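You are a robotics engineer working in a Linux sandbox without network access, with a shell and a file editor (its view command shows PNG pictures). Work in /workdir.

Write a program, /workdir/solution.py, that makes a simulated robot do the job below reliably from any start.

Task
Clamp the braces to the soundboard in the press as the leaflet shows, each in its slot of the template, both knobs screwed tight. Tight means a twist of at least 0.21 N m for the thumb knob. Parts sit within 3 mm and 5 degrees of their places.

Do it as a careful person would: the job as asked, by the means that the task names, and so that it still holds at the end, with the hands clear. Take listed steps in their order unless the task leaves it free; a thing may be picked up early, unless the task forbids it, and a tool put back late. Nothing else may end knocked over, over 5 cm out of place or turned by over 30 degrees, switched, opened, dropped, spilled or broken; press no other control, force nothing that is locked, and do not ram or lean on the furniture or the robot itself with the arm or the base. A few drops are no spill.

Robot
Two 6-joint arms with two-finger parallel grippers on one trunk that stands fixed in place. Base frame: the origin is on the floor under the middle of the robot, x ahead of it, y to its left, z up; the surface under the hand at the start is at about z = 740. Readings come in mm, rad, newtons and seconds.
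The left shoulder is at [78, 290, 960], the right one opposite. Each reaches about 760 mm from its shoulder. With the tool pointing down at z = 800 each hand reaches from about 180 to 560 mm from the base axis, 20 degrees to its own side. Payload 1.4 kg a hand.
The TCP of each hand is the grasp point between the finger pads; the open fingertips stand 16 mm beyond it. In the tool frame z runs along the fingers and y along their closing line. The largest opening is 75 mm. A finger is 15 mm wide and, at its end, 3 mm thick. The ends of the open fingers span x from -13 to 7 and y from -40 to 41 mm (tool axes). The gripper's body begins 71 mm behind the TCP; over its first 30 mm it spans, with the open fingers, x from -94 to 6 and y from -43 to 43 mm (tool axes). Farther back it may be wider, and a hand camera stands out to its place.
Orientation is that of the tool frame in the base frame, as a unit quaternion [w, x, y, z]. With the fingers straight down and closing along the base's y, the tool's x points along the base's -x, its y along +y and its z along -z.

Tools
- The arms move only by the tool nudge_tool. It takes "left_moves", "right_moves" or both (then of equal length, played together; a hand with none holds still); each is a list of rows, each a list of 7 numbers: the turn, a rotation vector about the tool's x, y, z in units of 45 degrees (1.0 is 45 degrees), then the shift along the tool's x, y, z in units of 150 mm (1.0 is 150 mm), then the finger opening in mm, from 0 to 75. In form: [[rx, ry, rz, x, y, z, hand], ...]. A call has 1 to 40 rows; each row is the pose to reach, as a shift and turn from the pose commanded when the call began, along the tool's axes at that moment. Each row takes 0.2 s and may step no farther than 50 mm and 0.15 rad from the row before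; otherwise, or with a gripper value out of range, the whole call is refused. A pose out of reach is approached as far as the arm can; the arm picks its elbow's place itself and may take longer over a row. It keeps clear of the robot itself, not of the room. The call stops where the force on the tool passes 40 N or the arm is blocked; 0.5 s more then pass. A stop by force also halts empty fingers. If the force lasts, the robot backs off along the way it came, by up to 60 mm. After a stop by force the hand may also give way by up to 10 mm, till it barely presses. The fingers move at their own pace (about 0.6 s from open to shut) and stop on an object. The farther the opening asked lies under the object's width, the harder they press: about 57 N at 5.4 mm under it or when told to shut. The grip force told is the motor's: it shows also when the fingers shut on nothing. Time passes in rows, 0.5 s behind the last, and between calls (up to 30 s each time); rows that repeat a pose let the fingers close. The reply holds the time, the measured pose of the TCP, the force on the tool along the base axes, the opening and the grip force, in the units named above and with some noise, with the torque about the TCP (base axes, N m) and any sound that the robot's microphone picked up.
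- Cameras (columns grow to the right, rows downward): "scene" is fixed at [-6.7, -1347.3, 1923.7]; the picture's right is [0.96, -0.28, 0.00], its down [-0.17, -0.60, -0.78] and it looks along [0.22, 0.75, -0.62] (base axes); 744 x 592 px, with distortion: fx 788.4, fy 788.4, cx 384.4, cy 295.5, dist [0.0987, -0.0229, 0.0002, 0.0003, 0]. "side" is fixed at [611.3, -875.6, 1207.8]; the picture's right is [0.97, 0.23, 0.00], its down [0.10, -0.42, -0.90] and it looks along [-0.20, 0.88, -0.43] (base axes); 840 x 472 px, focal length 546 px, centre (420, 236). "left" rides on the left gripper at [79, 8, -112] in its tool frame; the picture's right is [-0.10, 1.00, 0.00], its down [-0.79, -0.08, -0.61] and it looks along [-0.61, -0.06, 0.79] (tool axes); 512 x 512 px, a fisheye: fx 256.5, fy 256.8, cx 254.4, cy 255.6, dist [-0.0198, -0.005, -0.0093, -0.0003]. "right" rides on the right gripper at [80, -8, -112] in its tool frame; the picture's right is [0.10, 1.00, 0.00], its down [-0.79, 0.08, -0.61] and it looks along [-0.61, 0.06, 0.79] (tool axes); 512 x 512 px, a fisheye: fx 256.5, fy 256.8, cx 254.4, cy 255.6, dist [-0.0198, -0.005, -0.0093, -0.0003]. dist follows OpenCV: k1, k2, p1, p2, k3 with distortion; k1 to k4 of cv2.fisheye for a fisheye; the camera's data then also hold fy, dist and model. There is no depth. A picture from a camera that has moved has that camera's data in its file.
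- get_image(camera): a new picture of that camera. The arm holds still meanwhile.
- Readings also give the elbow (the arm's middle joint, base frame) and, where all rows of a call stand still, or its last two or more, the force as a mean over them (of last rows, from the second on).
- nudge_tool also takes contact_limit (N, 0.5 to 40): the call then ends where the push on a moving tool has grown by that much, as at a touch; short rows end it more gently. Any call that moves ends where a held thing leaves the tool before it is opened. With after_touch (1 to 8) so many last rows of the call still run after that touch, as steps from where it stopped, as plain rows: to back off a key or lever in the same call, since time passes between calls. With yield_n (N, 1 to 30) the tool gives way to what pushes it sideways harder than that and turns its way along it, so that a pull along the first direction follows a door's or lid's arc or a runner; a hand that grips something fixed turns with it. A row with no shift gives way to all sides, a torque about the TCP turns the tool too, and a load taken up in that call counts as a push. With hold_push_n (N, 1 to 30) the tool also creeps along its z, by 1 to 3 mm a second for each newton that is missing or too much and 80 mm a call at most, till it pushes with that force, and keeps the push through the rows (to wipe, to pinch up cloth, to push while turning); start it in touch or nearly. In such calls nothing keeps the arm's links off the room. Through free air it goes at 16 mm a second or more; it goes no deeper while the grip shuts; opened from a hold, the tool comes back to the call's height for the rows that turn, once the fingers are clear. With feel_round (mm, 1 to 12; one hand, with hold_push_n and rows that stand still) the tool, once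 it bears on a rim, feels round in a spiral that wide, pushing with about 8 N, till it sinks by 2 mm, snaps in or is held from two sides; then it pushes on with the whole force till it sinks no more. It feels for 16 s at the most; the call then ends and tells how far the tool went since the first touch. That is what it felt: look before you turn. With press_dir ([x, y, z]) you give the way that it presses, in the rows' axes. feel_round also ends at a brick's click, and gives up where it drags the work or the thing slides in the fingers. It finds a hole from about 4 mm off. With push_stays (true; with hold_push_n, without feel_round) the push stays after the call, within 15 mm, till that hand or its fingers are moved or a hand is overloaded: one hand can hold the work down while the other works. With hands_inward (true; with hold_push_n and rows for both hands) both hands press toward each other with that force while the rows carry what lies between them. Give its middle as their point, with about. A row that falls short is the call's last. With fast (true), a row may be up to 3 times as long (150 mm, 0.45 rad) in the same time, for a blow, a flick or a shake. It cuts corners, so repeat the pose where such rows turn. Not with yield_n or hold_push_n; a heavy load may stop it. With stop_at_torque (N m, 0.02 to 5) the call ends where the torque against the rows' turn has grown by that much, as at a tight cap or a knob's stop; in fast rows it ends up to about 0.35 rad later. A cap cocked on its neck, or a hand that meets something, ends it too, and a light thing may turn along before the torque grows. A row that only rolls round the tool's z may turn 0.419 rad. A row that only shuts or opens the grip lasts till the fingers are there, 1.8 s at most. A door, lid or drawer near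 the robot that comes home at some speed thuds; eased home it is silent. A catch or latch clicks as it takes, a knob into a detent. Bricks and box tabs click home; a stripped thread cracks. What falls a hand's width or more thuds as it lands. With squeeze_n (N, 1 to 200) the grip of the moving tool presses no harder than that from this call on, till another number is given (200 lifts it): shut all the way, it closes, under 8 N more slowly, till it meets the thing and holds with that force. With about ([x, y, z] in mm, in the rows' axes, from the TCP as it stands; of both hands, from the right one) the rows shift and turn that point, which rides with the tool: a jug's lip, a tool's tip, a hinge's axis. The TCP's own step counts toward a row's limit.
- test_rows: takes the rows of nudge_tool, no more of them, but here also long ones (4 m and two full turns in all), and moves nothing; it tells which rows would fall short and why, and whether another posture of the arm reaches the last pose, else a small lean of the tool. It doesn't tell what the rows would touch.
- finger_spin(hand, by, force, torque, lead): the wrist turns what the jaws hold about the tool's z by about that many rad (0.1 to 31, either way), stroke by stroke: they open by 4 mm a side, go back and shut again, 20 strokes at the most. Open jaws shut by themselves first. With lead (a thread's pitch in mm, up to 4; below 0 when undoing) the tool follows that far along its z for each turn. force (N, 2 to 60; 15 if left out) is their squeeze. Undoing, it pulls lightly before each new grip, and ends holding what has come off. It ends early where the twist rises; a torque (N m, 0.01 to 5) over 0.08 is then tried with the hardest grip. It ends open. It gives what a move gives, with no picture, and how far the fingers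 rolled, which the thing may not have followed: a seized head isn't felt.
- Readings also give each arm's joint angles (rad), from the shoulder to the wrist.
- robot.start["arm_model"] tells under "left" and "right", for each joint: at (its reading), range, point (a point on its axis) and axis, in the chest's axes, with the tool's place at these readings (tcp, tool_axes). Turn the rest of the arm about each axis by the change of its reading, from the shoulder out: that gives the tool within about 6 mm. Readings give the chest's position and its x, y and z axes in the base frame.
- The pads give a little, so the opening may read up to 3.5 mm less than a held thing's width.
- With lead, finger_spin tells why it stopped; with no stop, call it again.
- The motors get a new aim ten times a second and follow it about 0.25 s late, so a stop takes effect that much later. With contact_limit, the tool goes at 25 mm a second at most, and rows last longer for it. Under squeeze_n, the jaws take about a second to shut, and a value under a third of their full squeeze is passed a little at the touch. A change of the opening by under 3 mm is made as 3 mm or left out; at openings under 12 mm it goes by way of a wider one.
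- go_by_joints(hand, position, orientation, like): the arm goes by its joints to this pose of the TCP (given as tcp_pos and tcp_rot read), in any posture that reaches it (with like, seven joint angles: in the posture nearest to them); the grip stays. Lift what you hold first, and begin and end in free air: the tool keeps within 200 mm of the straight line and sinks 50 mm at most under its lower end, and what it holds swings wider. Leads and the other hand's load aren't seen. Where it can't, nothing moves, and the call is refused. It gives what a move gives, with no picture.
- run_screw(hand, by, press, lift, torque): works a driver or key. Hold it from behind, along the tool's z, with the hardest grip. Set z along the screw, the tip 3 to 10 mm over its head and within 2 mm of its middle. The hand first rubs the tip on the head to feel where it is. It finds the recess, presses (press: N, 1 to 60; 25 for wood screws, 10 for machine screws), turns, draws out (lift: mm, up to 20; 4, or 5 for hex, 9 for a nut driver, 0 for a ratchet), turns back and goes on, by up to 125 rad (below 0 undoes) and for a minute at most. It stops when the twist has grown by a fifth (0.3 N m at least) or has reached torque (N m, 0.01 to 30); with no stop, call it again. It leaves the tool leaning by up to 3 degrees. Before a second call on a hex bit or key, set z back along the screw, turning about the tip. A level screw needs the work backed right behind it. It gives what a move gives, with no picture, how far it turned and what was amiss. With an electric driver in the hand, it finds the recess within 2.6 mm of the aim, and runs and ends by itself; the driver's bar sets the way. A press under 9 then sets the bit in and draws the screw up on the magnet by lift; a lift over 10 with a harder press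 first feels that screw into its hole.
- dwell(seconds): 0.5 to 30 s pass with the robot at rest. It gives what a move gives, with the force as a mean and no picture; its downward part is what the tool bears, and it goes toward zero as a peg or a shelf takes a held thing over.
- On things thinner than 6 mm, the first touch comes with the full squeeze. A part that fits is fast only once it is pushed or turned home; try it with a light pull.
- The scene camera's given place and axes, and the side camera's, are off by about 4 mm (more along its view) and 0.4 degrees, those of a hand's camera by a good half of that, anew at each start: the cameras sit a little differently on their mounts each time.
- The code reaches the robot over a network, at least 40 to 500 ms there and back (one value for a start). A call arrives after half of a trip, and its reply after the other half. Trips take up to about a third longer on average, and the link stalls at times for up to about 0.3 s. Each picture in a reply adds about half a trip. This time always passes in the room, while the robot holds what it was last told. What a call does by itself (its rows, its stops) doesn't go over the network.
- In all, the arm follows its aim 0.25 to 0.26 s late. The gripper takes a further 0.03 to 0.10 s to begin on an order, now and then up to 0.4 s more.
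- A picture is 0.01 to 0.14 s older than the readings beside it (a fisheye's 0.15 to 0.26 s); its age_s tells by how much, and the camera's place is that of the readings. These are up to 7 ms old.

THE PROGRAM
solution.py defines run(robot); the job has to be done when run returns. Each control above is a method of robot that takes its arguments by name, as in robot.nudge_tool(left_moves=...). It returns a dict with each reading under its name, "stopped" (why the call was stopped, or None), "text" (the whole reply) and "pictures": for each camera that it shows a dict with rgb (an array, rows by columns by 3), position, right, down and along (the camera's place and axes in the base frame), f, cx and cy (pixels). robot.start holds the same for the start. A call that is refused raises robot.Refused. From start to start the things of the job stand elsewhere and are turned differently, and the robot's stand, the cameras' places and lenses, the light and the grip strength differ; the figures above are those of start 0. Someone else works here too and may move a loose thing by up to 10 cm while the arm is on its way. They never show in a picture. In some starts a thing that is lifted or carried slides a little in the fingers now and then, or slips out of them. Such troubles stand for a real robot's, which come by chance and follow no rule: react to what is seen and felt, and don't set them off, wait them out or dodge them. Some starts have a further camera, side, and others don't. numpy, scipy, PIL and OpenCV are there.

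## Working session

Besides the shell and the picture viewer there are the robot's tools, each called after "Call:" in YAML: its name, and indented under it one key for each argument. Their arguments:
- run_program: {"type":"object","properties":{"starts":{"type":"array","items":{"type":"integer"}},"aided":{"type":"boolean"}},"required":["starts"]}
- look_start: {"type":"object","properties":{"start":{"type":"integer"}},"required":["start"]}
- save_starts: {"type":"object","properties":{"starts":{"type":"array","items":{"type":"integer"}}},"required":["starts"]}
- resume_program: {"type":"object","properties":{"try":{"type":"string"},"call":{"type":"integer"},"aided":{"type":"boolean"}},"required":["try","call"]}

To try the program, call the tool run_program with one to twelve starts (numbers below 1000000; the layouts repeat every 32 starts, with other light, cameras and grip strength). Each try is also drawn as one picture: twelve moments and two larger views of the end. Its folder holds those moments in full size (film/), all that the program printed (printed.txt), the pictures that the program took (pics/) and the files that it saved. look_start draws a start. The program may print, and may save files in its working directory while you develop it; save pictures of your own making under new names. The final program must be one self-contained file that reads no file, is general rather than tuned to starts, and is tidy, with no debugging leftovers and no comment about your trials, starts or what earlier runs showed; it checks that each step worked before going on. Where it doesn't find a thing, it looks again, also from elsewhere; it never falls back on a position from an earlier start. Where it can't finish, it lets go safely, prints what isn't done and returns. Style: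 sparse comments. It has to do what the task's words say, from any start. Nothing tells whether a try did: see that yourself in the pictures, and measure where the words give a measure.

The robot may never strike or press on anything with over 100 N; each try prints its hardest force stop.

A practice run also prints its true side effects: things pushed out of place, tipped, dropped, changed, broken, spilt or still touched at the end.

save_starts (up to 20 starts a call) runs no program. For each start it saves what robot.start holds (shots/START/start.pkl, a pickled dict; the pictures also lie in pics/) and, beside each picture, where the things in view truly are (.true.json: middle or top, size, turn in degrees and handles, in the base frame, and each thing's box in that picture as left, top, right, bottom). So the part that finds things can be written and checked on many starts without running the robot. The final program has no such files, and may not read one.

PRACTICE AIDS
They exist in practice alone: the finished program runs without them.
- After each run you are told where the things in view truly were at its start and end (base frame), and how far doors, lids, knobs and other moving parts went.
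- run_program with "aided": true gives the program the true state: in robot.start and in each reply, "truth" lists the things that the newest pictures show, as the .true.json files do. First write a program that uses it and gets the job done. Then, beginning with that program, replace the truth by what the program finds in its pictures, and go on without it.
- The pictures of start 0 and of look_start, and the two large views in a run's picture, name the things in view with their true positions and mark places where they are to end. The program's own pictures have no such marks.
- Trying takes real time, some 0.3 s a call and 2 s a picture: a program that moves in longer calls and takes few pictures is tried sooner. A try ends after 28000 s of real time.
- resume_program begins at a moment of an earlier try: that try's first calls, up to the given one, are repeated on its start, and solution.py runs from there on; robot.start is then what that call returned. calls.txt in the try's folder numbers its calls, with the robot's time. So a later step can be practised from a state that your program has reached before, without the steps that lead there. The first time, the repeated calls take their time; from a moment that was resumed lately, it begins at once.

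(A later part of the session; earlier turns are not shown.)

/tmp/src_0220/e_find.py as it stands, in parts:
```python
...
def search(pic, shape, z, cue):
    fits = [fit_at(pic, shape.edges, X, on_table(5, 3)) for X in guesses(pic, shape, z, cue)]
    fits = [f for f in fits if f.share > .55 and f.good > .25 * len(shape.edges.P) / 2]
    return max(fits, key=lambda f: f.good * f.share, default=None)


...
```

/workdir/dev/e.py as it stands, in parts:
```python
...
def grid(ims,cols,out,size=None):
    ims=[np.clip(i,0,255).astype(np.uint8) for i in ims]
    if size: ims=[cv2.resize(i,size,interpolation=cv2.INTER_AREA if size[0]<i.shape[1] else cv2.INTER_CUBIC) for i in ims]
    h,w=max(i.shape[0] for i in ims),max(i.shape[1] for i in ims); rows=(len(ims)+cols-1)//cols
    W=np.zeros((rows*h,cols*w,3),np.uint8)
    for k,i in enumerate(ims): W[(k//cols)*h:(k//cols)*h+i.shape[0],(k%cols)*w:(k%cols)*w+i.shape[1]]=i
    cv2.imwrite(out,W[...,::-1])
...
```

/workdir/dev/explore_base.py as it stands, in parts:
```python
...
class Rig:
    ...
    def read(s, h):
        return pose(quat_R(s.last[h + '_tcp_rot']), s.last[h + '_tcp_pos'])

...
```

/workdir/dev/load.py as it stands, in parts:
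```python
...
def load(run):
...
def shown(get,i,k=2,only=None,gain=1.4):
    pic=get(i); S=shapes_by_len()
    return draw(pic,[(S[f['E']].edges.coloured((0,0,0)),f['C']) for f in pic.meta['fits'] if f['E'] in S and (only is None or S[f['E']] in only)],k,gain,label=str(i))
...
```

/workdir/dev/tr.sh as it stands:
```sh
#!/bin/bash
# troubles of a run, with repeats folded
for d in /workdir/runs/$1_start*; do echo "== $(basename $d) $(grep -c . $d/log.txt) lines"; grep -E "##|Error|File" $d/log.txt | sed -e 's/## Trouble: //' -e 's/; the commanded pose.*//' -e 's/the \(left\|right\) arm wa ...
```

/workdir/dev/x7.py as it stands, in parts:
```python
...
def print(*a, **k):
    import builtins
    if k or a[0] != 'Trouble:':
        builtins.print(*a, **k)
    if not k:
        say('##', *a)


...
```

Call:
run_program:
  starts: [36,40,45,49,50,33,37,52,56,57,41,59]
  aided: true

```text
start 36: the program ran to its end; ended at 1092 s after 571 calls; force stops 0; side effects: none; picture: runs/033_start36/film.png
truly, at the start (base frame, mm): spruce soundboard middle [567.0, 320.0, 765.0], turned -176.0 degrees; orange template middle [510.0, -219.0, 767.0], turned 180.0 degrees; cross brace middle [472.0, -457.0, 748.0], turned -96.0 degrees; cross brace middle [398.0, -472.0, 748.0], turned 100.0 degrees; tail block middle [751.0, -240.0, 748.0], turned 97.0 degrees; fan brace middle [544.0, -301.0, 748.0], turned -5.0 degrees; fan brace middle [550.0, -456.0, 748.0], turned -107.0 degrees; fan brace middle [683.0, -476.0, 748.0], turned 21.0 degrees; clear caul middle [390.0, 33.0, 757.0], turned -86.0 degrees; thumb knob middle [402.0, 511.0, 748.0], turned 130.0 degrees; thumb knob middle [529.0, 460.0, 748.0], turned -121.0 degrees; brace holder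 middle [504.0, -352.0, 743.0], turned -90.0 degrees; soundboard rest middle [552.0, 319.0, 752.0], turned -86.0 degrees; template rest middle [495.0, -218.0, 752.0], turned -90.0 degrees
truly, at the end (base frame, mm): spruce soundboard middle [585.0, 40.0, 765.0], turned -90.0 degrees; orange template middle [585.0, 40.0, 770.0], turned -90.0 degrees; cross brace middle [585.0, 128.0, 774.0], turned 180.0 degrees; cross brace middle [585.0, 50.0, 774.0], turned 0.0 degrees; tail block middle [751.0, -240.0, 748.0], turned 97.0 degrees; fan brace middle [585.0, -5.0, 774.0], turned -90.0 degrees; fan brace middle [619.0, -5.0, 774.0], turned -83.0 degrees; fan brace middle [550.0, -6.0, 774.0], turned 83.0 degrees; clear caul middle [379.0, 116.0, 757.0], turned -86.0 degrees; thumb knob middle [402.0, 511.0, 748.0], turned 130.0 degrees; thumb knob middle [529.0, 460.0, 748.0], turned -121.0 degrees; brace holder middle [504.0, -352.0, 743.0], turned -90.0 degrees; soundboard rest middle [552.0, 319.0, 752.0], turned -86.0 degrees; template rest middle [495.0, -218.0, 752.0], turned -90.0 degrees
left: ['fan brace 3'] real 874

start 40: the program ran to its end; ended at 436 s after 226 calls; force stops 1, the hardest at 40 N; side effects: none; picture: runs/033_start40/film.png
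truly, at the start (base frame, mm): spruce soundboard middle [503.0, 285.0, 765.0], turned -179.0 degrees; orange template middle [503.0, -283.0, 767.0], turned 179.0 degrees; cross brace middle [335.0, -238.0, 748.0], turned 92.0 degrees; cross brace middle [438.0, -491.0, 748.0], turned -173.0 degrees; tail block middle [654.0, -333.0, 748.0], turned 14.0 degrees; fan brace middle [719.0, -224.0, 748.0], turned -127.0 degrees; fan brace middle [387.0, -458.0, 748.0], turned -177.0 degrees; fan brace middle [738.0, -417.0, 748.0], turned -175.0 degrees; clear caul middle [387.0, -3.0, 757.0], turned -91.0 degrees; thumb knob middle [725.0, 181.0, 748.0], turned -42.0 degrees; thumb knob middle [420.0, 440.0, 748.0], turned 54.0 degrees; soundboard rest middle [488.0, 285.0, 752.0], turned -89.0 degrees; press base middle [585.0, -10.0, 774.0], turned -90.0 degrees; brace holder middle [504.0, -402.0, 743.0], turned -90.0 degrees; template rest middle [488.0, -282.0, 752.0], turned -91.0 degrees
truly, at the end (base frame, mm): spruce soundboard middle [585.0, -10.0, 765.0], turned -90.0 degrees; orange template middle [702.0, 50.0, 759.0], turned -90.0 degrees; cross brace middle [335.0, -238.0, 748.0], turned 92.0 degrees; cross brace middle [438.0, -491.0, 748.0], turned -173.0 degrees; tail block middle [654.0, -333.0, 748.0], turned 14.0 degrees; fan brace middle [719.0, -224.0, 748.0], turned -127.0 degrees; fan brace middle [387.0, -458.0, 748.0], turned -177.0 degrees; fan brace middle [738.0, -417.0, 748.0], turned -175.0 degrees; clear caul middle [387.0, -3.0, 757.0], turned -91.0 degrees; thumb knob middle [732.0, 182.0, 748.0], turned -44.0 degrees; thumb knob middle [420.0, 440.0, 748.0], turned 54.0 degrees; brace holder middle [504.0, -402.0, 743.0],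 turned -90.0 degrees; soundboard rest middle [488.0, 285.0, 752.0], turned -88.0 degrees; template rest middle [488.0, -282.0, 752.0], turned -91.0 degrees
left: ['the template'] real 385

start 45: the program ran to its end; ended at 225 s after 125 calls; force stops 0; side effects: none; picture: runs/033_start45/film.png
truly, at the start (base frame, mm): spruce soundboard middle [505.0, 266.0, 765.0], turned -178.0 degrees; orange template middle [510.0, -269.0, 767.0], turned 180.0 degrees; cross brace middle [652.0, -300.0, 748.0], turned 81.0 degrees; cross brace middle [481.0, -533.0, 748.0], turned -37.0 degrees; tail block middle [355.0, -488.0, 748.0], turned -89.0 degrees; fan brace middle [715.0, -429.0, 748.0], turned -100.0 degrees; fan brace middle [517.0, -423.0, 752.0], turned 0.0 degrees; fan brace middle [712.0, -261.0, 748.0], turned -42.0 degrees; clear caul middle [389.0, -31.0, 757.0], turned -90.0 degrees; thumb knob middle [651.0, 396.0, 748.0], turned 118.0 degrees; thumb knob middle [534.0, 376.0, 748.0], turned 45.0 degrees; template rest middle [495.0, -268.0, 752.0], turned -90.0 degrees; brace holder middle [504.0, -402.0, 743.0], turned -90.0 degrees; soundboard rest middle [490.0, 265.0, 752.0], turned -88.0 degrees; press base middle [585.0, -10.0, 774.0], turned -90.0 degrees
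truly, at the end (base frame, mm): spruce soundboard middle [585.0, -10.0, 765.0], turned -90.0 degrees; orange template middle [510.0, -269.0, 767.0], turned 180.0 degrees; cross brace middle [652.0, -300.0, 748.0], turned 81.0 degrees; cross brace middle [481.0, -533.0, 748.0], turned -37.0 degrees; tail block middle [355.0, -488.0, 748.0], turned -89.0 degrees; fan brace middle [715.0, -429.0, 748.0], turned -100.0 degrees; fan brace middle [517.0, -423.0, 752.0], turned 0.0 degrees; fan brace middle [712.0, -261.0, 748.0], turned -42.0 degrees; clear caul middle [389.0, -31.0, 757.0], turned -90.0 degrees; thumb knob middle [651.0, 396.0, 748.0], turned 118.0 degrees; thumb knob middle [534.0, 376.0, 748.0], turned 45.0 degrees; brace holder middle [504.0, -402.0, 743.0], turned -90.0 degrees; template rest middle [495.0, -268.0, 752.0], turned -90.0 degrees; soundboard rest middle [490.0, 266.0, 752.0], turned -88.0 degrees
left: ['the soundboard'] real 197

start 49: the program ran to its end; ended at 1097 s after 569 calls; force stops 0; side effects: none; picture: runs/033_start49/film.png
truly, at the start (base frame, mm): spruce soundboard middle [485.0, 300.0, 765.0], turned 173.0 degrees; orange template middle [517.0, -271.0, 767.0], turned 176.0 degrees; cross brace middle [410.0, -379.0, 752.0], turned -3.0 degrees; cross brace middle [533.0, -202.0, 748.0], turned -10.0 degrees; tail block middle [342.0, -301.0, 748.0], turned -84.0 degrees; fan brace middle [734.0, -400.0, 748.0], turned 70.0 degrees; fan brace middle [653.0, -524.0, 748.0], turned 11.0 degrees; fan brace middle [426.0, -538.0, 748.0], turned -53.0 degrees; clear caul middle [401.0, -16.0, 757.0], turned -93.0 degrees; thumb knob middle [676.0, 473.0, 748.0], turned -9.0 degrees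; thumb knob middle [513.0, 489.0, 748.0], turned 3.0 degrees; brace holder middle [502.0, -405.0, 743.0], turned -93.0 degrees; soundboard rest middle [470.0, 302.0, 752.0], turned -97.0 degrees; press base middle [585.0, -10.0, 774.0], turned -90.0 degrees; template rest middle [502.0, -270.0, 752.0], turned -94.0 degrees
truly, at the end (base frame, mm): spruce soundboard middle [585.0, -10.0, 765.0], turned -90.0 degrees; orange template middle [585.0, -10.0, 770.0], turned -90.0 degrees; cross brace middle [585.0, 78.0, 774.0], turned 0.0 degrees; cross brace middle [585.0, 0.0, 774.0], turned 0.0 degrees; tail block middle [584.0, -109.0, 774.0], turned 0.0 degrees; fan brace middle [550.0, -54.0, 774.0], turned 82.0 degrees; fan brace middle [584.0, -54.0, 774.0], turned 90.0 degrees; fan brace middle [619.0, -55.0, 774.0], turned -83.0 degrees; clear caul middle [401.0, -16.0, 757.0], turned -93.0 degrees; thumb knob middle [676.0, 473.0, 748.0], turned -9.0 degrees; thumb knob middle [513.0, 489.0, 748.0], turned 3.0 degrees; brace holder middle [502.0, -405.0, 743.0], turned -93.0 degrees; soundboard rest middle [470.0, 302.0, 752.0], turned -97.0 degrees; template rest middle [502.0, -270.0, 752.0], turned -94.0 degrees
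left: [] real 849

start 50: the program ran to its end; ended at 297 s after 191 calls; force stops 0; side effects: none; picture: runs/033_start50/film.png
truly, at the start (base frame, mm): spruce soundboard middle [611.0, 343.0, 765.0], turned 177.0 degrees; orange template middle [542.0, -211.0, 767.0], turned 178.0 degrees; cross brace middle [557.0, -440.0, 748.0], turned 28.0 degrees; cross brace middle [401.0, -431.0, 748.0], turned 0.0 degrees; tail block middle [614.0, -293.0, 748.0], turned -8.0 degrees; fan brace middle [498.0, -279.0, 748.0], turned -13.0 degrees; fan brace middle [517.0, -373.0, 752.0], turned 0.0 degrees; fan brace middle [361.0, -234.0, 748.0], turned 97.0 degrees; clear caul middle [402.0, 48.0, 757.0], turned -82.0 degrees; thumb knob middle [503.0, 510.0, 748.0], turned -157.0 degrees; thumb knob middle [379.0, 432.0, 748.0], turned -65.0 degrees; brace holder middle [504.0, -352.0, 743.0], turned -90.0 degrees; soundboard rest middle [596.0, 343.0, 752.0], turned -93.0 degrees; template rest middle [527.0, -210.0, 752.0], turned -92.0 degrees
truly, at the end (base frame, mm): spruce soundboard middle [511.0, 549.0, 755.0], turned 123.0 degrees; orange template middle [542.0, -211.0, 767.0], turned 178.0 degrees; cross brace middle [557.0, -440.0, 748.0], turned 28.0 degrees; cross brace middle [401.0, -431.0, 748.0], turned 0.0 degrees; tail block middle [614.0, -293.0, 748.0], turned -8.0 degrees; fan brace middle [498.0, -279.0, 748.0], turned -13.0 degrees; fan brace middle [517.0, -373.0, 752.0], turned 0.0 degrees; fan brace middle [361.0, -234.0, 748.0], turned 97.0 degrees; clear caul middle [402.0, 48.0, 757.0], turned -82.0 degrees; thumb knob middle [503.0, 510.0, 749.0], turned -157.0 degrees; thumb knob middle [379.0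, 432.0, 748.0], turned -65.0 degrees; brace holder middle [504.0, -352.0, 743.0], turned -90.0 degrees; soundboard rest middle [597.0, 343.0, 752.0], turned -94.0 degrees; template rest middle [527.0, -210.0, 752.0], turned -92.0 degrees
left: ['the soundboard'] real 242

start 33: the program ran to its end; ended at 443 s after 259 calls; force stops 0; side effects: none; picture: runs/033_start33/film.png
truly, at the start (base frame, mm): spruce soundboard middle [483.0, 267.0, 765.0], turned -180.0 degrees; orange template middle [511.0, -256.0, 767.0], turned 179.0 degrees; cross brace middle [693.0, -232.0, 748.0], turned 14.0 degrees; cross brace middle [666.0, -322.0, 748.0], turned 162.0 degrees; tail block middle [331.0, -348.0, 748.0], turned -105.0 degrees; fan brace middle [365.0, -494.0, 748.0], turned 140.0 degrees; fan brace middle [742.0, -472.0, 748.0], turned -179.0 degrees; fan brace middle [462.0, -472.0, 748.0], turned -175.0 degrees; clear caul middle [383.0, 2.0, 757.0], turned -92.0 degrees; thumb knob middle [559.0, 395.0, 748.0], turned -44.0 degrees; thumb knob middle [382.0, 440.0, 748.0], turned -111.0 degrees; brace holder middle [504.0, -402.0, 743.0], turned -90.0 degrees; soundboard rest middle [468.0, 267.0, 752.0], turned -90.0 degrees; template rest middle [496.0, -255.0, 752.0], turned -91.0 degrees
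truly, at the end (base frame, mm): spruce soundboard middle [585.0, -11.0, 765.0], turned -90.0 degrees; orange template middle [585.0, -10.0, 770.0], turned -90.0 degrees; cross brace middle [585.0, 77.0, 774.0], turned 180.0 degrees; cross brace middle [586.0, -3.0, 777.0], turned 180.0 degrees; tail block middle [331.0, -348.0, 748.0], turned -105.0 degrees; fan brace middle [365.0, -494.0, 748.0], turned 140.0 degrees; fan brace middle [742.0, -472.0, 748.0], turned -179.0 degrees; fan brace middle [462.0, -472.0, 748.0], turned -175.0 degrees; clear caul middle [383.0, 2.0, 757.0], turned -92.0 degrees; thumb knob middle [559.0, 395.0, 748.0], turned -44.0 degrees; thumb knob middle [382.0, 440.0, 748.0], turned -111.0 degrees; brace holder middle [504.0, -402.0, 743.0], turned -90.0 degrees; soundboard rest middle [468.0, 267.0, 752.0], turned -90.0 degrees; template rest middle [496.0, -255.0, 752.0], turned -91.0 degrees
left: ['cross brace 2'] real 365

start 37: the program ran to its end; ended at 339 s after 208 calls; force stops 0; side effects: none; picture: runs/033_start37/film.png
truly, at the start (base frame, mm): spruce soundboard middle [540.0, 373.0, 765.0], turned 179.0 degrees; orange template middle [464.0, -202.0, 767.0], turned -180.0 degrees; cross brace middle [420.0, -296.0, 748.0], turned 6.0 degrees; cross brace middle [557.0, -489.0, 748.0], turned -129.0 degrees; tail block middle [712.0, -337.0, 748.0], turned 11.0 degrees; fan brace middle [650.0, -159.0, 748.0], turned -88.0 degrees; fan brace middle [549.0, -413.0, 743.0], turned 14.0 degrees; fan brace middle [392.0, -448.0, 748.0], turned 170.0 degrees; clear caul middle [358.0, 38.0, 757.0], turned -94.0 degrees; thumb knob middle [317.0, 381.0, 748.0], turned -120.0 degrees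; thumb knob middle [345.0, 264.0, 748.0], turned 141.0 degrees; press base middle [535.0, 40.0, 774.0], turned -90.0 degrees; brace holder middle [454.0, -352.0, 743.0], turned -90.0 degrees; template rest middle [449.0, -201.0, 752.0], turned -90.0 degrees
truly, at the end (base frame, mm): spruce soundboard middle [535.0, 40.0, 765.0], turned -90.0 degrees; orange template middle [536.0, 40.0, 770.0], turned -90.0 degrees; cross brace middle [536.0, 126.0, 777.0], turned 180.0 degrees; cross brace middle [557.0, -489.0, 748.0], turned -129.0 degrees; tail block middle [712.0, -337.0, 748.0], turned 11.0 degrees; fan brace middle [650.0, -159.0, 748.0], turned -88.0 degrees; fan brace middle [549.0, -413.0, 743.0], turned 14.0 degrees; fan brace middle [392.0, -448.0, 748.0], turned 170.0 degrees; clear caul middle [358.0, 38.0, 757.0], turned -94.0 degrees; thumb knob middle [317.0, 381.0, 748.0], turned -120.0 degrees; thumb knob middle [345.0, 264.0, 748.0], turned 141.0 degrees; brace holder middle [454.0, -352.0, 743.0], turned -90.0 degrees; soundboard rest middle [525.0, 373.0, 752.0], turned -91.0 degrees; template rest middle [449.0, -201.0, 752.0], turned -90.0 degrees
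left: ['cross brace 1'] real 296

start 52: the program ran to its end; ended at 303 s after 190 calls; force stops 0; side effects: none; picture: runs/033_start52/film.png
truly, at the start (base frame, mm): spruce soundboard middle [435.0, 298.0, 765.0], turned -169.0 degrees; orange template middle [514.0, -258.0, 767.0], turned 180.0 degrees; cross brace middle [286.0, -502.0, 748.0], turned -54.0 degrees; cross brace middle [282.0, -259.0, 748.0], turned 150.0 degrees; tail block middle [591.0, -454.0, 748.0], turned -71.0 degrees; fan brace middle [479.0, -555.0, 748.0], turned -165.0 degrees; fan brace middle [500.0, -462.0, 743.0], turned -14.0 degrees; fan brace middle [663.0, -307.0, 748.0], turned 32.0 degrees; clear caul middle [292.0, -16.0, 757.0], turned 79.0 degrees; thumb knob middle [576.0, 228.0, 748.0], turned 136.0 degrees; thumb knob middle [273.0, 298.0, 748.0], turned -49.0 degrees; press base middle [485.0, -10.0, 774.0], turned -90.0 degrees; brace holder middle [404.0, -402.0, 743.0], turned -90.0 degrees; soundboard rest middle [420.0, 295.0, 752.0], turned -79.0 degrees; template rest middle [499.0, -257.0, 752.0], turned -90.0 degrees
truly, at the end (base frame, mm): spruce soundboard middle [485.0, -10.0, 765.0], turned -90.0 degrees; orange template middle [485.0, -11.0, 770.0], turned -90.0 degrees; cross brace middle [485.0, 77.0, 774.0], turned 0.0 degrees; cross brace middle [282.0, -259.0, 748.0], turned 150.0 degrees; tail block middle [591.0, -454.0, 748.0], turned -71.0 degrees; fan brace middle [479.0, -555.0, 748.0], turned -165.0 degrees; fan brace middle [500.0, -462.0, 743.0], turned -14.0 degrees; fan brace middle [663.0, -307.0, 748.0], turned 32.0 degrees; clear caul middle [292.0, -16.0, 757.0], turned 79.0 degrees;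 thumb knob middle [576.0, 228.0, 748.0], turned 136.0 degrees; thumb knob middle [273.0, 298.0, 748.0], turned -49.0 degrees; brace holder middle [404.0, -402.0, 743.0], turned -90.0 degrees; soundboard rest middle [421.0, 295.0, 752.0], turned -79.0 degrees; template rest middle [499.0, -257.0, 752.0], turned -90.0 degrees
left: ['cross brace 1'] real 260

start 56: the program ran to its end; ended at 373 s after 189 calls; force stops 0; side effects: none; picture: runs/033_start56/film.png
truly, at the start (base frame, mm): spruce soundboard middle [462.0, 227.0, 765.0], turned 173.0 degrees; orange template middle [450.0, -332.0, 767.0], turned -172.0 degrees; cross brace middle [392.0, -580.0, 748.0], turned -98.0 degrees; cross brace middle [323.0, -564.0, 748.0], turned -77.0 degrees; tail block middle [527.0, -567.0, 748.0], turned 69.0 degrees; fan brace middle [532.0, -254.0, 748.0], turned 4.0 degrees; fan brace middle [425.0, -506.0, 748.0], turned -13.0 degrees; fan brace middle [602.0, -516.0, 743.0], turned 160.0 degrees; clear caul middle [363.0, -71.0, 757.0], turned -93.0 degrees; thumb knob middle [352.0, 389.0, 748.0], turned 43.0 degrees; thumb knob middle [605.0, 424.0, 748.0], turned 150.0 degrees; soundboard rest middle [447.0, 229.0, 752.0], turned -97.0 degrees; brace holder middle [454.0, -452.0, 743.0], turned -90.0 degrees; press base middle [535.0, -60.0, 774.0], turned -90.0 degrees; template rest middle [435.0, -334.0, 752.0], turned -82.0 degrees
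truly, at the end (base frame, mm): spruce soundboard middle [535.0, -60.0, 765.0], turned -90.0 degrees; orange template middle [536.0, -60.0, 770.0], turned -90.0 degrees; cross brace middle [392.0, -580.0, 748.0], turned -98.0 degrees; cross brace middle [536.0, 30.0, 777.0], turned 0.0 degrees; tail block middle [527.0, -567.0, 748.0], turned 69.0 degrees; fan brace middle [532.0, -254.0, 748.0], turned 4.0 degrees; fan brace middle [425.0, -506.0, 748.0], turned -13.0 degrees; fan brace middle [602.0, -516.0, 743.0], turned 160.0 degrees; clear caul middle [363.0, -71.0, 757.0], turned -93.0 degrees; thumb knob middle [352.0, 389.0, 748.0], turned 43.0 degrees; thumb knob middle [605.0, 424.0, 748.0], turned 150.0 degrees; brace holder middle [454.0, -452.0, 743.0], turned -90.0 degrees; template rest middle [435.0, -334.0, 752.0], turned -82.0 degrees; soundboard rest middle [447.0, 229.0, 752.0], turned -97.0 degrees
left: ['cross brace 1'] real 294

start 57: the program ran to its end; ended at 512 s after 277 calls; force stops 0; side effects: none; picture: runs/033_start57/film.png
truly, at the start (base frame, mm): spruce soundboard middle [401.0, 191.0, 765.0], turned 170.0 degrees; orange template middle [460.0, -369.0, 767.0], turned 180.0 degrees; cross brace middle [307.0, -328.0, 748.0], turned 149.0 degrees; cross brace middle [668.0, -577.0, 748.0], turned 80.0 degrees; tail block middle [474.0, -575.0, 748.0], turned 136.0 degrees; fan brace middle [425.0, -644.0, 748.0], turned 49.0 degrees; fan brace middle [637.0, -337.0, 748.0], turned 77.0 degrees; fan brace middle [388.0, -450.0, 748.0], turned 11.0 degrees; clear caul middle [374.0, -119.0, 757.0], turned -91.0 degrees; thumb knob middle [284.0, -118.0, 748.0], turned 97.0 degrees; thumb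 knob middle [574.0, 346.0, 748.0], turned -125.0 degrees; soundboard rest middle [386.0, 193.0, 752.0], turned -100.0 degrees; template rest middle [445.0, -368.0, 752.0], turned -90.0 degrees; press base middle [535.0, -110.0, 774.0], turned -90.0 degrees; brace holder middle [454.0, -502.0, 743.0], turned -90.0 degrees
truly, at the end (base frame, mm): spruce soundboard middle [535.0, -111.0, 765.0], turned -90.0 degrees; orange template middle [535.0, -111.0, 770.0], turned -90.0 degrees; cross brace middle [307.0, -328.0, 748.0], turned 149.0 degrees; cross brace middle [668.0, -577.0, 748.0], turned 80.0 degrees; tail block middle [474.0, -575.0, 748.0], turned 136.0 degrees; fan brace middle [425.0, -644.0, 748.0], turned 49.0 degrees; fan brace middle [637.0, -337.0, 748.0], turned 77.0 degrees; fan brace middle [388.0, -450.0, 748.0], turned 11.0 degrees; clear caul middle [374.0, -119.0, 757.0], turned -91.0 degrees; thumb knob middle [284.0, -118.0, 748.0], turned 97.0 degrees; thumb knob middle [574.0, 346.0, 748.0], turned -125.0 degrees; brace holder middle [454.0, -502.0, 743.0], turned -90.0 degrees; template rest middle [445.0, -368.0, 752.0], turned -90.0 degrees; soundboard rest middle [386.0, 193.0, 752.0], turned -99.0 degrees
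left: ['the template'] real 461

start 41: the program ran to its end; ended at 584 s after 330 calls; force stops 0; side effects: none; picture: runs/033_start41/film.png
truly, at the start (base frame, mm): spruce soundboard middle [478.0, 330.0, 765.0], turned 176.0 degrees; orange template middle [460.0, -219.0, 767.0], turned 180.0 degrees; cross brace middle [308.0, -213.0, 748.0], turned -40.0 degrees; cross brace middle [509.0, -295.0, 748.0], turned -167.0 degrees; tail block middle [418.0, -481.0, 748.0], turned -163.0 degrees; fan brace middle [623.0, -160.0, 748.0], turned -37.0 degrees; fan brace middle [645.0, -456.0, 748.0], turned 174.0 degrees; fan brace middle [662.0, -342.0, 748.0], turned -114.0 degrees; clear caul middle [343.0, 25.0, 757.0], turned -88.0 degrees; thumb knob middle [517.0, 487.0, 748.0], turned 131.0 degrees; thumb knob middle [293.0, 242.0, 748.0], turned 99.0 degrees; template rest middle [445.0, -218.0, 752.0], turned -90.0 degrees; brace holder middle [454.0, -352.0, 743.0], turned -90.0 degrees; press base middle [535.0, 40.0, 774.0], turned -90.0 degrees; soundboard rest middle [463.0, 331.0, 752.0], turned -94.0 degrees
truly, at the end (base frame, mm): spruce soundboard middle [535.0, 40.0, 765.0], turned -90.0 degrees; orange template middle [535.0, 40.0, 770.0], turned -90.0 degrees; cross brace middle [534.0, 51.0, 774.0], turned 0.0 degrees; cross brace middle [535.0, 128.0, 774.0], turned 0.0 degrees; tail block middle [418.0, -481.0, 748.0], turned -163.0 degrees; fan brace middle [569.0, -10.0, 778.0], turned -84.0 degrees; fan brace middle [645.0, -456.0, 748.0], turned 174.0 degrees; fan brace middle [662.0, -342.0, 748.0], turned -114.0 degrees; clear caul middle [343.0, 25.0, 757.0], turned -88.0 degrees; thumb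 knob middle [517.0, 487.0, 748.0], turned 131.0 degrees; thumb knob middle [293.0, 242.0, 748.0], turned 99.0 degrees; brace holder middle [454.0, -352.0, 743.0], turned -90.0 degrees; soundboard rest middle [464.0, 331.0, 752.0], turned -94.0 degrees; template rest middle [445.0, -218.0, 752.0], turned -90.0 degrees
left: ['fan brace 1'] real 502

start 59: the program ran to its end; ended at 1160 s after 643 calls; force stops 0; side effects: none; picture: runs/033_start59/film.png
truly, at the start (base frame, mm): spruce soundboard middle [419.0, 333.0, 765.0], turned -178.0 degrees; orange template middle [437.0, -217.0, 767.0], turned 179.0 degrees; cross brace middle [364.0, -512.0, 748.0], turned -161.0 degrees; cross brace middle [476.0, -303.0, 748.0], turned -2.0 degrees; tail block middle [676.0, -286.0, 748.0], turned 167.0 degrees; fan brace middle [286.0, -175.0, 748.0], turned 33.0 degrees; fan brace middle [464.0, -440.0, 748.0], turned -144.0 degrees; fan brace middle [310.0, -267.0, 748.0], turned 95.0 degrees; clear caul middle [300.0, 27.0, 757.0], turned -93.0 degrees; thumb knob middle [511.0, 444.0, 748.0], turned -76.0 degrees; thumb knob middle [439.0, 486.0, 748.0], turned -94.0 degrees; brace holder middle [404.0, -352.0, 743.0], turned -90.0 degrees; press base middle [485.0, 40.0, 774.0], turned -90.0 degrees; template rest middle [422.0, -216.0, 752.0], turned -91.0 degrees; soundboard rest middle [404.0, 333.0, 752.0], turned -88.0 degrees
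truly, at the end (base frame, mm): spruce soundboard middle [485.0, 40.0, 765.0], turned -90.0 degrees; orange template middle [485.0, 40.0, 770.0], turned -90.0 degrees; cross brace middle [485.0, 50.0, 774.0], turned 180.0 degrees; cross brace middle [485.0, 128.0, 774.0], turned 0.0 degrees; tail block middle [485.0, -59.0, 774.0], turned -180.0 degrees; fan brace middle [451.0, -5.0, 774.0], turned 83.0 degrees; fan brace middle [485.0, -5.0, 774.0], turned -90.0 degrees; fan brace middle [519.0, -5.0, 774.0], turned 97.0 degrees; clear caul middle [300.0, 27.0, 757.0], turned -93.0 degrees; thumb knob middle [511.0, 444.0, 748.0], turned -76.0 degrees; thumb knob middle [439.0, 486.0, 748.0], turned -94.0 degrees; brace holder middle [404.0, -352.0, 743.0], turned -90.0 degrees; soundboard rest middle [404.0, 333.0, 752.0], turned -88.0 degrees; template rest middle [422.0, -216.0, 752.0], turned -91.0 degrees
left: [] real 970
```

```bash
cd /workdir; dev/tr.sh 033; for s in 40 50; do echo; grep -v "mend" runs/033_start$s/log.txt | sed -n '3,$p' | cut -c1-200 | tail -22; done
```

```text
== 033_start33 62 lines
  [250s c150 p41] the cross brace is not where it was (+6)
  [443s c259 p65] ## left: ['cross brace 2'] real 365
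== 033_start36 143 lines
  [552s c288 p73] the fan brace is not where it was
  [952s c503 p123] the fan brace does not go in
  [1018s c541 p130] the fan brace is not where it was
  [1039s c551 p131] the fingers missed the fan brace
  [1058s c557 p132] the fan brace is not where it was (+2)
  [1091s c571 p134] ## left: ['fan brace 3'] real 874
== 033_start37 42 lines
  [100s c60 p17] stopped in row 5 (left hand): the held thing left the tool
  [287s c172 p44] the cross brace is not where it was
  [304s c184 p45] the fingers missed the cross brace
  [310s c189 p46] the cross brace is not where it was (+3)
  [339s c208 p49] ## left: ['cross brace 1'] real 296
== 033_start40 48 lines
  [279s c149 p44] the template is not at its place
  [310s c165 p47] stopped in row 5 (left hand): the held thing left the tool
  [344s c181 p50] stopped in row 4 (left hand): the held thing left the tool
  [382s c199 p53] stopped in row 5 (left hand): the held thing left the tool
  [397s c205 p54] the template cannot be reached (+1)
  [416s c213 p55] stopped in row 11 (left hand): the arm was blocked
  [419s c215 p55] stopped in row 7 (left hand): the force on the tool passed its limit at 40 N (the readings are from after the stop)
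  [436s c226 p57] ## left: ['the template'] real 385
== 033_start41 88 lines
  [520s c301 p85] the fan brace is not where it was (+5)
  [584s c330 p90] ## left: ['fan brace 1'] real 502
== 033_start45 29 lines
  [184s c103 p34] the soundboard is not at its place
  [198s c109 p35] the soundboard cannot be reached (+4)
  [225s c125 p35] ## left: ['the soundboard'] real 197
== 033_start49 137 lines
  [223s c112 p28] stopped in row 7 (right hand): the held thing left the tool
  [744s c386 p88] the fan brace is not where it was
  [1096s c569 p131] ## left: [] real 849
== 033_start50 28 lines
  [94s c58 p17] the fingers missed the soundboard
  [131s c82 p21] the soundboard is not where it was (+4)
  [297s c191 p39] ## left: ['the soundboard'] real 242
== 033_start52 40 lines
  [180s c112 p36] the cross brace is not where it was
  [238s c150 p43] the fingers missed the cross brace
  [252s c156 p44] the cross brace is not where it was
  [264s c165 p45] the fingers missed the cross brace (+2)
  [303s c190 p47] ## left: ['cross brace 1'] real 260
== 033_start56 44 lines
  [310s c159 p46] the cross brace is not where it was (+5)
  [373s c189 p51] ## left: ['cross brace 1'] real 294
== 033_start57 66 lines
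  [90s c46 p15] stopped in row 7 (left hand): the held thing left the tool
  [445s c238 p66] the template hangs on the studs
  [472s c253 p68] the fingers missed the template
  [478s c258 p69] the template is not where it was (+3)
  [512s c277 p72] ## left: ['the template'] real 461
== 033_start59 169 lines
  [795s c442 p113] the tail block is not where it was
  [1076s c594 p145] the tail block does not go in
  [1160s c643 p156] ## left: [] real 970

[241s c136 p40]    keys [ 1.35  9.77 31.96  1.47  1.82 32.42] shares [0.3, 0.29, 0.29, 0.29, 0.93]
[248s c138 p41]    keys [ 0.95  6.62 35.75  1.    2.67 32.44] shares [0.29, 0.26, 0.27, 0.24, 0.88]
[255s c140 p42]    keys [-0.06  6.42 36.81  0.05  0.53 32.21] shares [0.28, 0.27, 0.31, 0.29, 0.93]
[262s c142 p43]    keys [-0.42  0.97 34.16 -0.42  0.92 32.32] shares [0.29, 0.3, 0.28, 0.31, 0.99]
[279s c149 p44] ## Trouble: the template is not at its place
[287s c154 p45] again template [ -0.12   0.11   1.58 570.59  -6.25 788.35] [([586, -9, 791], -90, 9)]
[308s c164 p47] took @532,47 lean 0 template left tilt 35 [46.   41.5   5.31] span 37 width 35.8 calls 9
[310s c165 p47] ## Trouble: the left arm was stopped: stopped in row 5 (left hand): the held thing left the tool; the commanded pose is now the measured one
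[324s c171 p48] again template [  0.07  -0.02   1.65 602.37   3.85 772.06] [([620, 6, 776], -86, 4)]
[342s c180 p50] took @563,62 lean 0 template left tilt 45 [46.   41.5   5.75] span 37 width 36.5 calls 8
[344s c181 p50] ## Trouble: the left arm was stopped: stopped in row 4 (left hand): the held thing left the tool; the commanded pose is now the measured one
[358s c187 p51] again template [  0.03   0.03   1.8  639.88  14.72 765.21] [([655, 16, 769], -77, 2)]
[380s c198 p53] took @590,63 lean 0 template left tilt 45 [46.   41.5   5.75] span 37 width 35.8 calls 10
[382s c199 p53] ## Trouble: the left arm was stopped: stopped in row 5 (left hand): the held thing left the tool; the commanded pose is now the measured one
[397s c205 p54] again template [  0.24   0.22   1.57 686.41  52.09 754.39] [([702, 50, 759], -90, 17)]
[397s c205 p54] ## Trouble: the template cannot be reached
[411s c211 p55] again template [  0.23   0.23   1.56 685.63  57.19 756.95] [([702, 50, 759], -90, 17)]
[411s c211 p55] ## Trouble: the template cannot be reached
[416s c213 p55] ## Trouble: the left arm was stopped: stopped in row 11 (left hand): the arm was blocked; the commanded pose is now the measured one
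[419s c215 p55] ## Trouble: the left arm was stopped: stopped in row 7 (left hand): the force on the tool passed its limit at 40 N (the readings are from after the stop); the commanded pose is now the
[427s c222 p57] again template [  0.23   0.23   1.56 683.28  55.04 755.33] [([702, 50, 759], -90, 17)]
[436s c226 p57] ## left: ['the template'] real 385

[116s c72 p20] took @626,307 lean 0 soundboard left tilt 35 [ 84.82 -32.57  -1.99] span 55.5 width 54.8 calls 9
[130s c80 p20] put [ -0.06  -0.02  -0.98 595.99 421.8  763.  ]
[131s c82 p21] ## Trouble: the soundboard is not where it was
[138s c87 p22] again soundboard [  0.01  -0.03  -0.98 597.57 421.46 762.1 ] [([590, 421, 762], 124, 2)]
[153s c97 p24] took @612,334 lean 0 soundboard left tilt 30 [ 84.82 -32.57  -2.27] span 55.5 width 54.8 calls 10
[166s c105 p24] put [  0.01  -0.03  -0.98 580.97 446.44 761.47]
[175s c112 p26] took @600,360 lean 0 soundboard left tilt 30 [ 84.82 -32.57  -2.27] span 55.5 width 55.1 calls 7
[187s c119 p26] put [  0.01  -0.03  -0.98 564.37 471.42 760.84]
[190s c121 p27] ## Trouble: the soundboard is not where it was
[197s c126 p28] again soundboard [ -0.13   0.12  -0.97 564.89 472.76 754.35] [([558, 471, 755], 124, 10)]
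[207s c133 p30] took @583,384 lean 0 soundboard left tilt 35 [ 84.82 -32.57  -1.99] span 55.5 width 54.8 calls 7
[219s c140 p30] put [ -0.13   0.12  -0.97 548.15 497.62 755.63]
[222s c142 p31] ## Trouble: the soundboard is not where it was
[228s c147 p32] again soundboard [ -0.07   0.13  -0.98 548.33 498.23 754.74] [([542, 496, 755], 124, 8)]
[240s c155 p34] took @565,411 lean 0 soundboard left tilt 30 [ 84.82 -32.57  -2.27] span 55.5 width 55.1 calls 8
[254s c163 p34] put [ -0.07   0.13  -0.98 531.79 523.15 757.1 ]
[256s c165 p35] ## Trouble: the soundboard is not where it was
[263s c170 p36] again soundboard [ -0.15   0.05  -1.   533.32 524.92 756.21] [([527, 523, 756], 123, 9)]
[275s c178 p38] took @551,438 lean 0 soundboard left tilt 30 [ 84.82 -32.57  -2.27] span 55.5 width 55.1 calls 8
[287s c185 p38] put [ -0.15   0.05  -1.   517.2  550.21 755.48]
[289s c187 p39] ## Trouble: the soundboard is not where it was
[297s c191 p39] ## left: ['the soundboard'] real 242
```

```bash
cd /workdir && grep -v "mend" runs/033_start40/log.txt | awk '/done the soundboard/{f=1} f' | head -14 | cut -c1-170; echo; grep -v "mend" runs/033_start45/log.txt | sed -n '3,$p' | cut -c1-170 | head -19; echo;  grep -v "mend" runs/033_start50/log.txt | sed -n '3,6p' | cut -c1-170
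```

```text
[150s c91 p26] done the soundboard real 130
[166s c100 p28] took @421,-249 lean 0 template right tilt 35 [-62.    32.     2.51] span 55.8 width 54.4 calls 8
[192s c120 p32]    keys [ 0.75  0.53  1.83  0.76 -0.33  4.34] shares [0.3, 0.26, 0.26, 0.21, 0.97]
[194s c122 p33]    keys [ 0.67  2.92 -8.88  0.78  0.06 -1.73] shares [0.32, 0.31, 0.29, 0.35, 0.96]
[198s c124 p34]    keys [ 1.8   3.09 34.81  1.84  0.33 31.31] shares [0.28, 0.29, 0.21, 0.31, 0.88]
[205s c126 p35]    keys [ 0.21  3.38 30.66  0.25 -0.18 32.98] shares [0.26, 0.34, 0.29, 0.23, 0.89]
[212s c128 p36]    keys [ 0.98  6.92 32.86  1.08 -0.32 32.28] shares [0.26, 0.33, 0.25, 0.27, 0.92]
[219s c130 p37]    keys [ 1.07  6.68 33.    1.13  0.86 32.2 ] shares [0.26, 0.37, 0.27, 0.29, 0.95]
[226s c132 p38]    keys [ 1.68 10.42 32.64  1.87  0.38 31.88] shares [0.32, 0.31, 0.28, 0.29, 0.93]
[233s c134 p39]    keys [ 1.73 10.49 31.99  1.88  1.67 32.22] shares [0.32, 0.35, 0.3, 0.27, 0.93]
[241s c136 p40]    keys [ 1.35  9.77 31.96  1.47  1.82 32.42] shares [0.3, 0.29, 0.29, 0.29, 0.93]
[248s c138 p41]    keys [ 0.95  6.62 35.75  1.    2.67 32.44] shares [0.29, 0.26, 0.27, 0.24, 0.88]
[255s c140 p42]    keys [-0.06  6.42 36.81  0.05  0.53 32.21] shares [0.28, 0.27, 0.31, 0.29, 0.93]
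[262s c142 p43]    keys [-0.42  0.97 34.16 -0.42  0.92 32.32] shares [0.29, 0.3, 0.28, 0.31, 0.99]

[86s c49 p16] took @541,303 lean 0 soundboard left tilt 20 [36.11 36.92 -2.91] span 30.6 width 31.0 calls 11
[99s c57 p16] put [  0.     0.     0.03 476.42 265.84 764.  ]
[113s c66 p18] took @568,289 lean 0 soundboard left tilt 35 [91.96 16.73 -1.99] span 52.0 width 52.7 calls 9
[120s c72 p22]    keys [-1.07 -2.63  8.75 -1.01 -0.98  3.76] shares [0.93, 0.94, 0.4, 0.32, 0.91]
[123s c74 p23]    keys [-2.87 -3.55  2.6  -2.86 -2.68  0.93] shares [0.94, 0.94, 0.94, 0.41, 0.91]
[131s c76 p23]    rub False [-2.9 -3.1  1.8]: [ 2.4 -2.7  1.2] [-2.4 -5.   0.8]
[131s c77 p24]    keys [-1.03 -3.59  0.53 -0.99 -7.79  0.98] shares [0.95, 0.94, 0.94, 0.38, 0.89]
[140s c85 p27]    keys [ 0.22 -1.31  7.34  0.23 -0.15  4.67] shares [0.95, 0.95, 0.44, 0.27, 0.9]
[142s c87 p28]    keys [  0.84   1.32  -7.45   0.87   2.55 -11.18] shares [0.96, 0.96, 0.97, 0.47, 0.9]
[145s c89 p29]    keys [-0.8   0.51 25.22 -0.8   1.24 26.5 ] shares [0.98, 0.98, 0.98, 0.45, 0.89]
[153s c91 p30]    keys [-0.75  0.06 25.27 -0.74  1.25 26.54] shares [0.98, 0.98, 0.98, 0.47, 0.85]
[160s c93 p31]    keys [-0.87  0.09 25.3  -0.86  1.16 26.38] shares [0.98, 0.98, 0.98, 0.49, 0.87]
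[168s c95 p32]    keys [-0.33 -0.05 25.01 -0.33  1.5  24.06] shares [0.98, 0.98, 0.98, 0.45, 0.83]
[176s c97 p33]    keys [ 0.34  1.46 19.51  0.37  1.52 16.12] shares [0.91, 0.91, 0.91, 0.47, 0.85]
[184s c103 p34] ## Trouble: the soundboard is not at its place
[198s c109 p35] again soundboard [  0.     0.01   1.56 586.92 -19.84 764.8 ] [([585, -10, 765], -90, 0)]
[198s c109 p35] ## Trouble: the soundboard cannot be reached
[203s c112 p35] ## Trouble: the soundboard cannot be reached
[208s c115 p35] ## Trouble: the soundboard cannot be reached

[73s c45 p16] took @650,304 lean 0 soundboard left tilt 40 [ 39.39 -37.48  -1.75] span 30.3 width 30.5 calls 9
[84s c51 p16] put [  0.     0.    -0.06 588.45 348.49 764.  ]
[94s c58 p17] ## Trouble: the fingers missed the soundboard
[102s c63 p18] again soundboard [ -0.06  -0.02  -0.98 612.58 396.84 764.26] [([606, 395, 764], 124, 3)]
```

```bash
cd /workdir && cat > /tmp/s.py <<'E'
exec(open('/workdir/dev/load.py').read())
import re
for run in ['022_start3','024_start12','031_start10','033_start37','033_start49','033_start57','033_start40']:
    R=pickle.load(open(f'runs/{run}/rec.pkl','rb'))
    for l in open(f'runs/{run}/log.txt'):
        if 'left the tool' in l and 'Trouble' in l:
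            c=int(re.search(r' c(\d+)',l)[1]); C=[x for x in R['calls'] if x[7]<=c][-3:]
            print(run,c,re.search(r'row \d+',l)[0],' | '.join(f"t{x[1]:.1f} {x[8][:3,3].round()} w{x[4]:.1f}" for x in C))
        if 'again' in l: print('     ',l.strip()[:150])
E
python3 /tmp/s.py | head -30; grep -B1 -A4 "left the tool" runs/033_start{37,49,57}/log.txt | grep -v mend| grep -E "took|put" | cut -c10-150
```

```text
022_start3 82 row 7 t150.0 [506. -31. 819.] w51.4 | t152.4 [506. -31. 820.] w51.4 | t154.4 [520. -30. 832.] w36.2
024_start12 46 row 7 t82.3 [452. 240. 775.] w40.0 | t83.4 [452. 240. 775.] w31.9 | t85.5 [454. 239. 801.] w20.1
      [93s c51 p16] again soundboard [  0.01   0.     0.01 418.33 201.2  765.07] [([398, 211, 765], -178, 0)]
031_start10 447 row 7 t905.0 [532. 573. 766.] w28.9 | t907.5 [533. 574. 791.] w28.2 | t911.0 [593. 415. 838.] w0.0
      [919s c452 p116] again knob [  0.03   0.01  -2.73 598.92 415.7  815.45] [([638, 521, 754], -95, 90), ([485, 221, 808], 178, 0)]
033_start37 60 row 5 t96.5 [592. 409. 780.] w63.0 | t97.5 [592. 409. 780.] w53.8 | t100.2 [593. 409. 805.] w14.1
      [108s c65 p18] again soundboard [  0.    -0.    -0.09 515.83 377.38 764.71] [([511, 380, 765], 176, 0)]
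      [292s c175 p44] again cross brace [  0.     0.     0.05 535.76 126.23 773.  ] [([535, 126, 777], 180, 58), ([557, -489, 748], -129, 0)]
      [309s c187 p45] again cross brace [ -0.     0.     0.04 536.42 125.13 772.63] [([536, 126, 777], 180, 66), ([557, -489, 748], -129, 0)]
      [315s c192 p46] again cross brace [ -0.     0.     0.04 536.42 125.13 772.63] [([536, 126, 777], 180, 66), ([557, -489, 748], -129, 0)]
      [322s c197 p47] again cross brace [ -0.     0.     0.04 536.42 125.13 772.63] [([536, 126, 777], 180, 66), ([557, -489, 748], -129, 0)]
      [328s c202 p48] again cross brace [ -0.     0.     0.04 536.42 125.13 772.63] [([536, 126, 777], 180, 66), ([557, -489, 748], -129, 0)]
033_start49 112 row 7 t219.7 [ 439. -246.  781.] w63.0 | t220.9 [ 439. -247.  781.] w54.2 | t223.2 [ 451. -244.  816.] w30.9
      [231s c117 p29] again template [  -0.     -0.     -0.1   512.18 -281.41  764.12] [([519, -270, 767], 176, 0)]
      [750s c389 p88] again fan brace [  0.     0.    -1.54 578.91 -71.79 773.  ] [([734, -400, 748], 70, 0), ([581, -61, 781], 93, 0), ([619, -55, 774], -8
033_start57 46 row 7 t86.5 [438. 226. 776.] w40.0 | t87.7 [438. 226. 776.] w31.3 | t89.8 [439. 226. 801.] w23.2
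      [97s c51 p16] again soundboard [  0.    -0.01  -0.07 399.34 191.02 766.3 ] [([404, 188, 765], 176, 0)]
      [454s c243 p67] again template [  -0.01   -0.01    1.57  531.9  -107.43  788.33] [([536, -109, 791], -90, 0)]
      [287s c154 p45] again template [ -0.12   0.11   1.58 570.59  -6.25 788.35] [([586, -9, 791], -90, 9)]
033_start40 165 row 5 t305.1 [529.  48. 798.] w36.5 | t307.5 [532.  47. 823.] w35.8 | t309.6 [536.  36. 857.] w4.5
      [324s c171 p48] again template [  0.07  -0.02   1.65 602.37   3.85 772.06] [([620, 6, 776], -86, 4)]
033_start40 181 row 4 t339.5 [561.  61. 795.] w37.1 | t342.2 [563.  62. 820.] w36.5 | t343.8 [568.  51. 870.] w11.4
      [358s c187 p51] again template [  0.03   0.03   1.8  639.88  14.72 765.21] [([655, 16, 769], -77, 2)]
033_start40 199 row 5 t377.3 [589.  63. 784.] w36.5 | t379.7 [590.  63. 810.] w35.8 | t382.4 [539.  43. 864.] w0.0
      [397s c205 p54] again template [  0.24   0.22   1.57 686.41  52.09 754.39] [([702, 50, 759], -90, 17)]
      [411s c211 p55] again template [  0.23   0.23   1.56 685.63  57.19 756.95] [([702, 50, 759], -90, 17)]
      [427s c222 p57] again template [  0.23   0.23   1.56 683.28  55.04 755.33] [([702, 50, 759], -90, 17)]
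start37/log.txt-[84s c50 p16] put [  0.     0.    -0.04 514.45 370.34 764.  ]
start37/log.txt-[121s c74 p20] took @591,411 lean 0 soundboard left tilt 35 [78.02 38.16 -1.99] span 53.8 width 54.4 calls 9
start49/log.txt-[244s c125 p31] took @441,-244 lean 0 template right tilt 35 [-62.    32.     2.51] span 55.8 width 54.2 calls 8
start57/log.txt-[115s c62 p18] took @437,225 lean 0 soundboard left tilt 5 [36.11 36.92 -4.07] span 30.6 width 31.3 calls 11
start57/log.txt-[125s c68 p18] put [  0.    -0.01  -0.07 369.4  192.99 766.15]
start57/log.txt-[138s c76 p20] took @462,209 lean 0 soundboard left tilt 40 [91.96 16.73 -1.75] span 52.0 width 51.1 calls 8
```

```bash
cd /workdir && cat > /tmp/v.py <<'E'
exec(open('/workdir/dev/load.py').read())
R,get=load('033_start40')
ims=[shown(get,i,1) for i in (27,28,29,32,34,44,46,47,50)]
grid(ims,3,'/tmp/v.png',(440,440))
for i in (27,28,29,30): print(i,[(f['E'],round(f['share'],2)) for f in R['pics'][i]['fits']],[(t['centre'],t['yaw'],t['tilt']) for t in R['pics'][i]['truth'] if t['name']=='orange template'])
E
python3 /tmp/v.py
```

```text
27 [(719, 0.96)] [([503.0, -283.0, 767.0], 179.0, 0)]
28 [(719, 0.96), (719, 0.96), (719, 0.96), (719, 0.41)] [([505.0, -283.0, 794.0], 179.0, 0)]
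29 [(719, 0.27), (719, 0.24), (719, 0.23), (719, 0.24), (791, 0.97)] [([585.0, -9.0, 813.0], -91.0, 7)]
30 [(719, 0.27), (719, 0.26), (719, 0.25), (719, 0.2), (791, 0.97)] [([586.0, -10.0, 809.0], -90.0, 7)]
```

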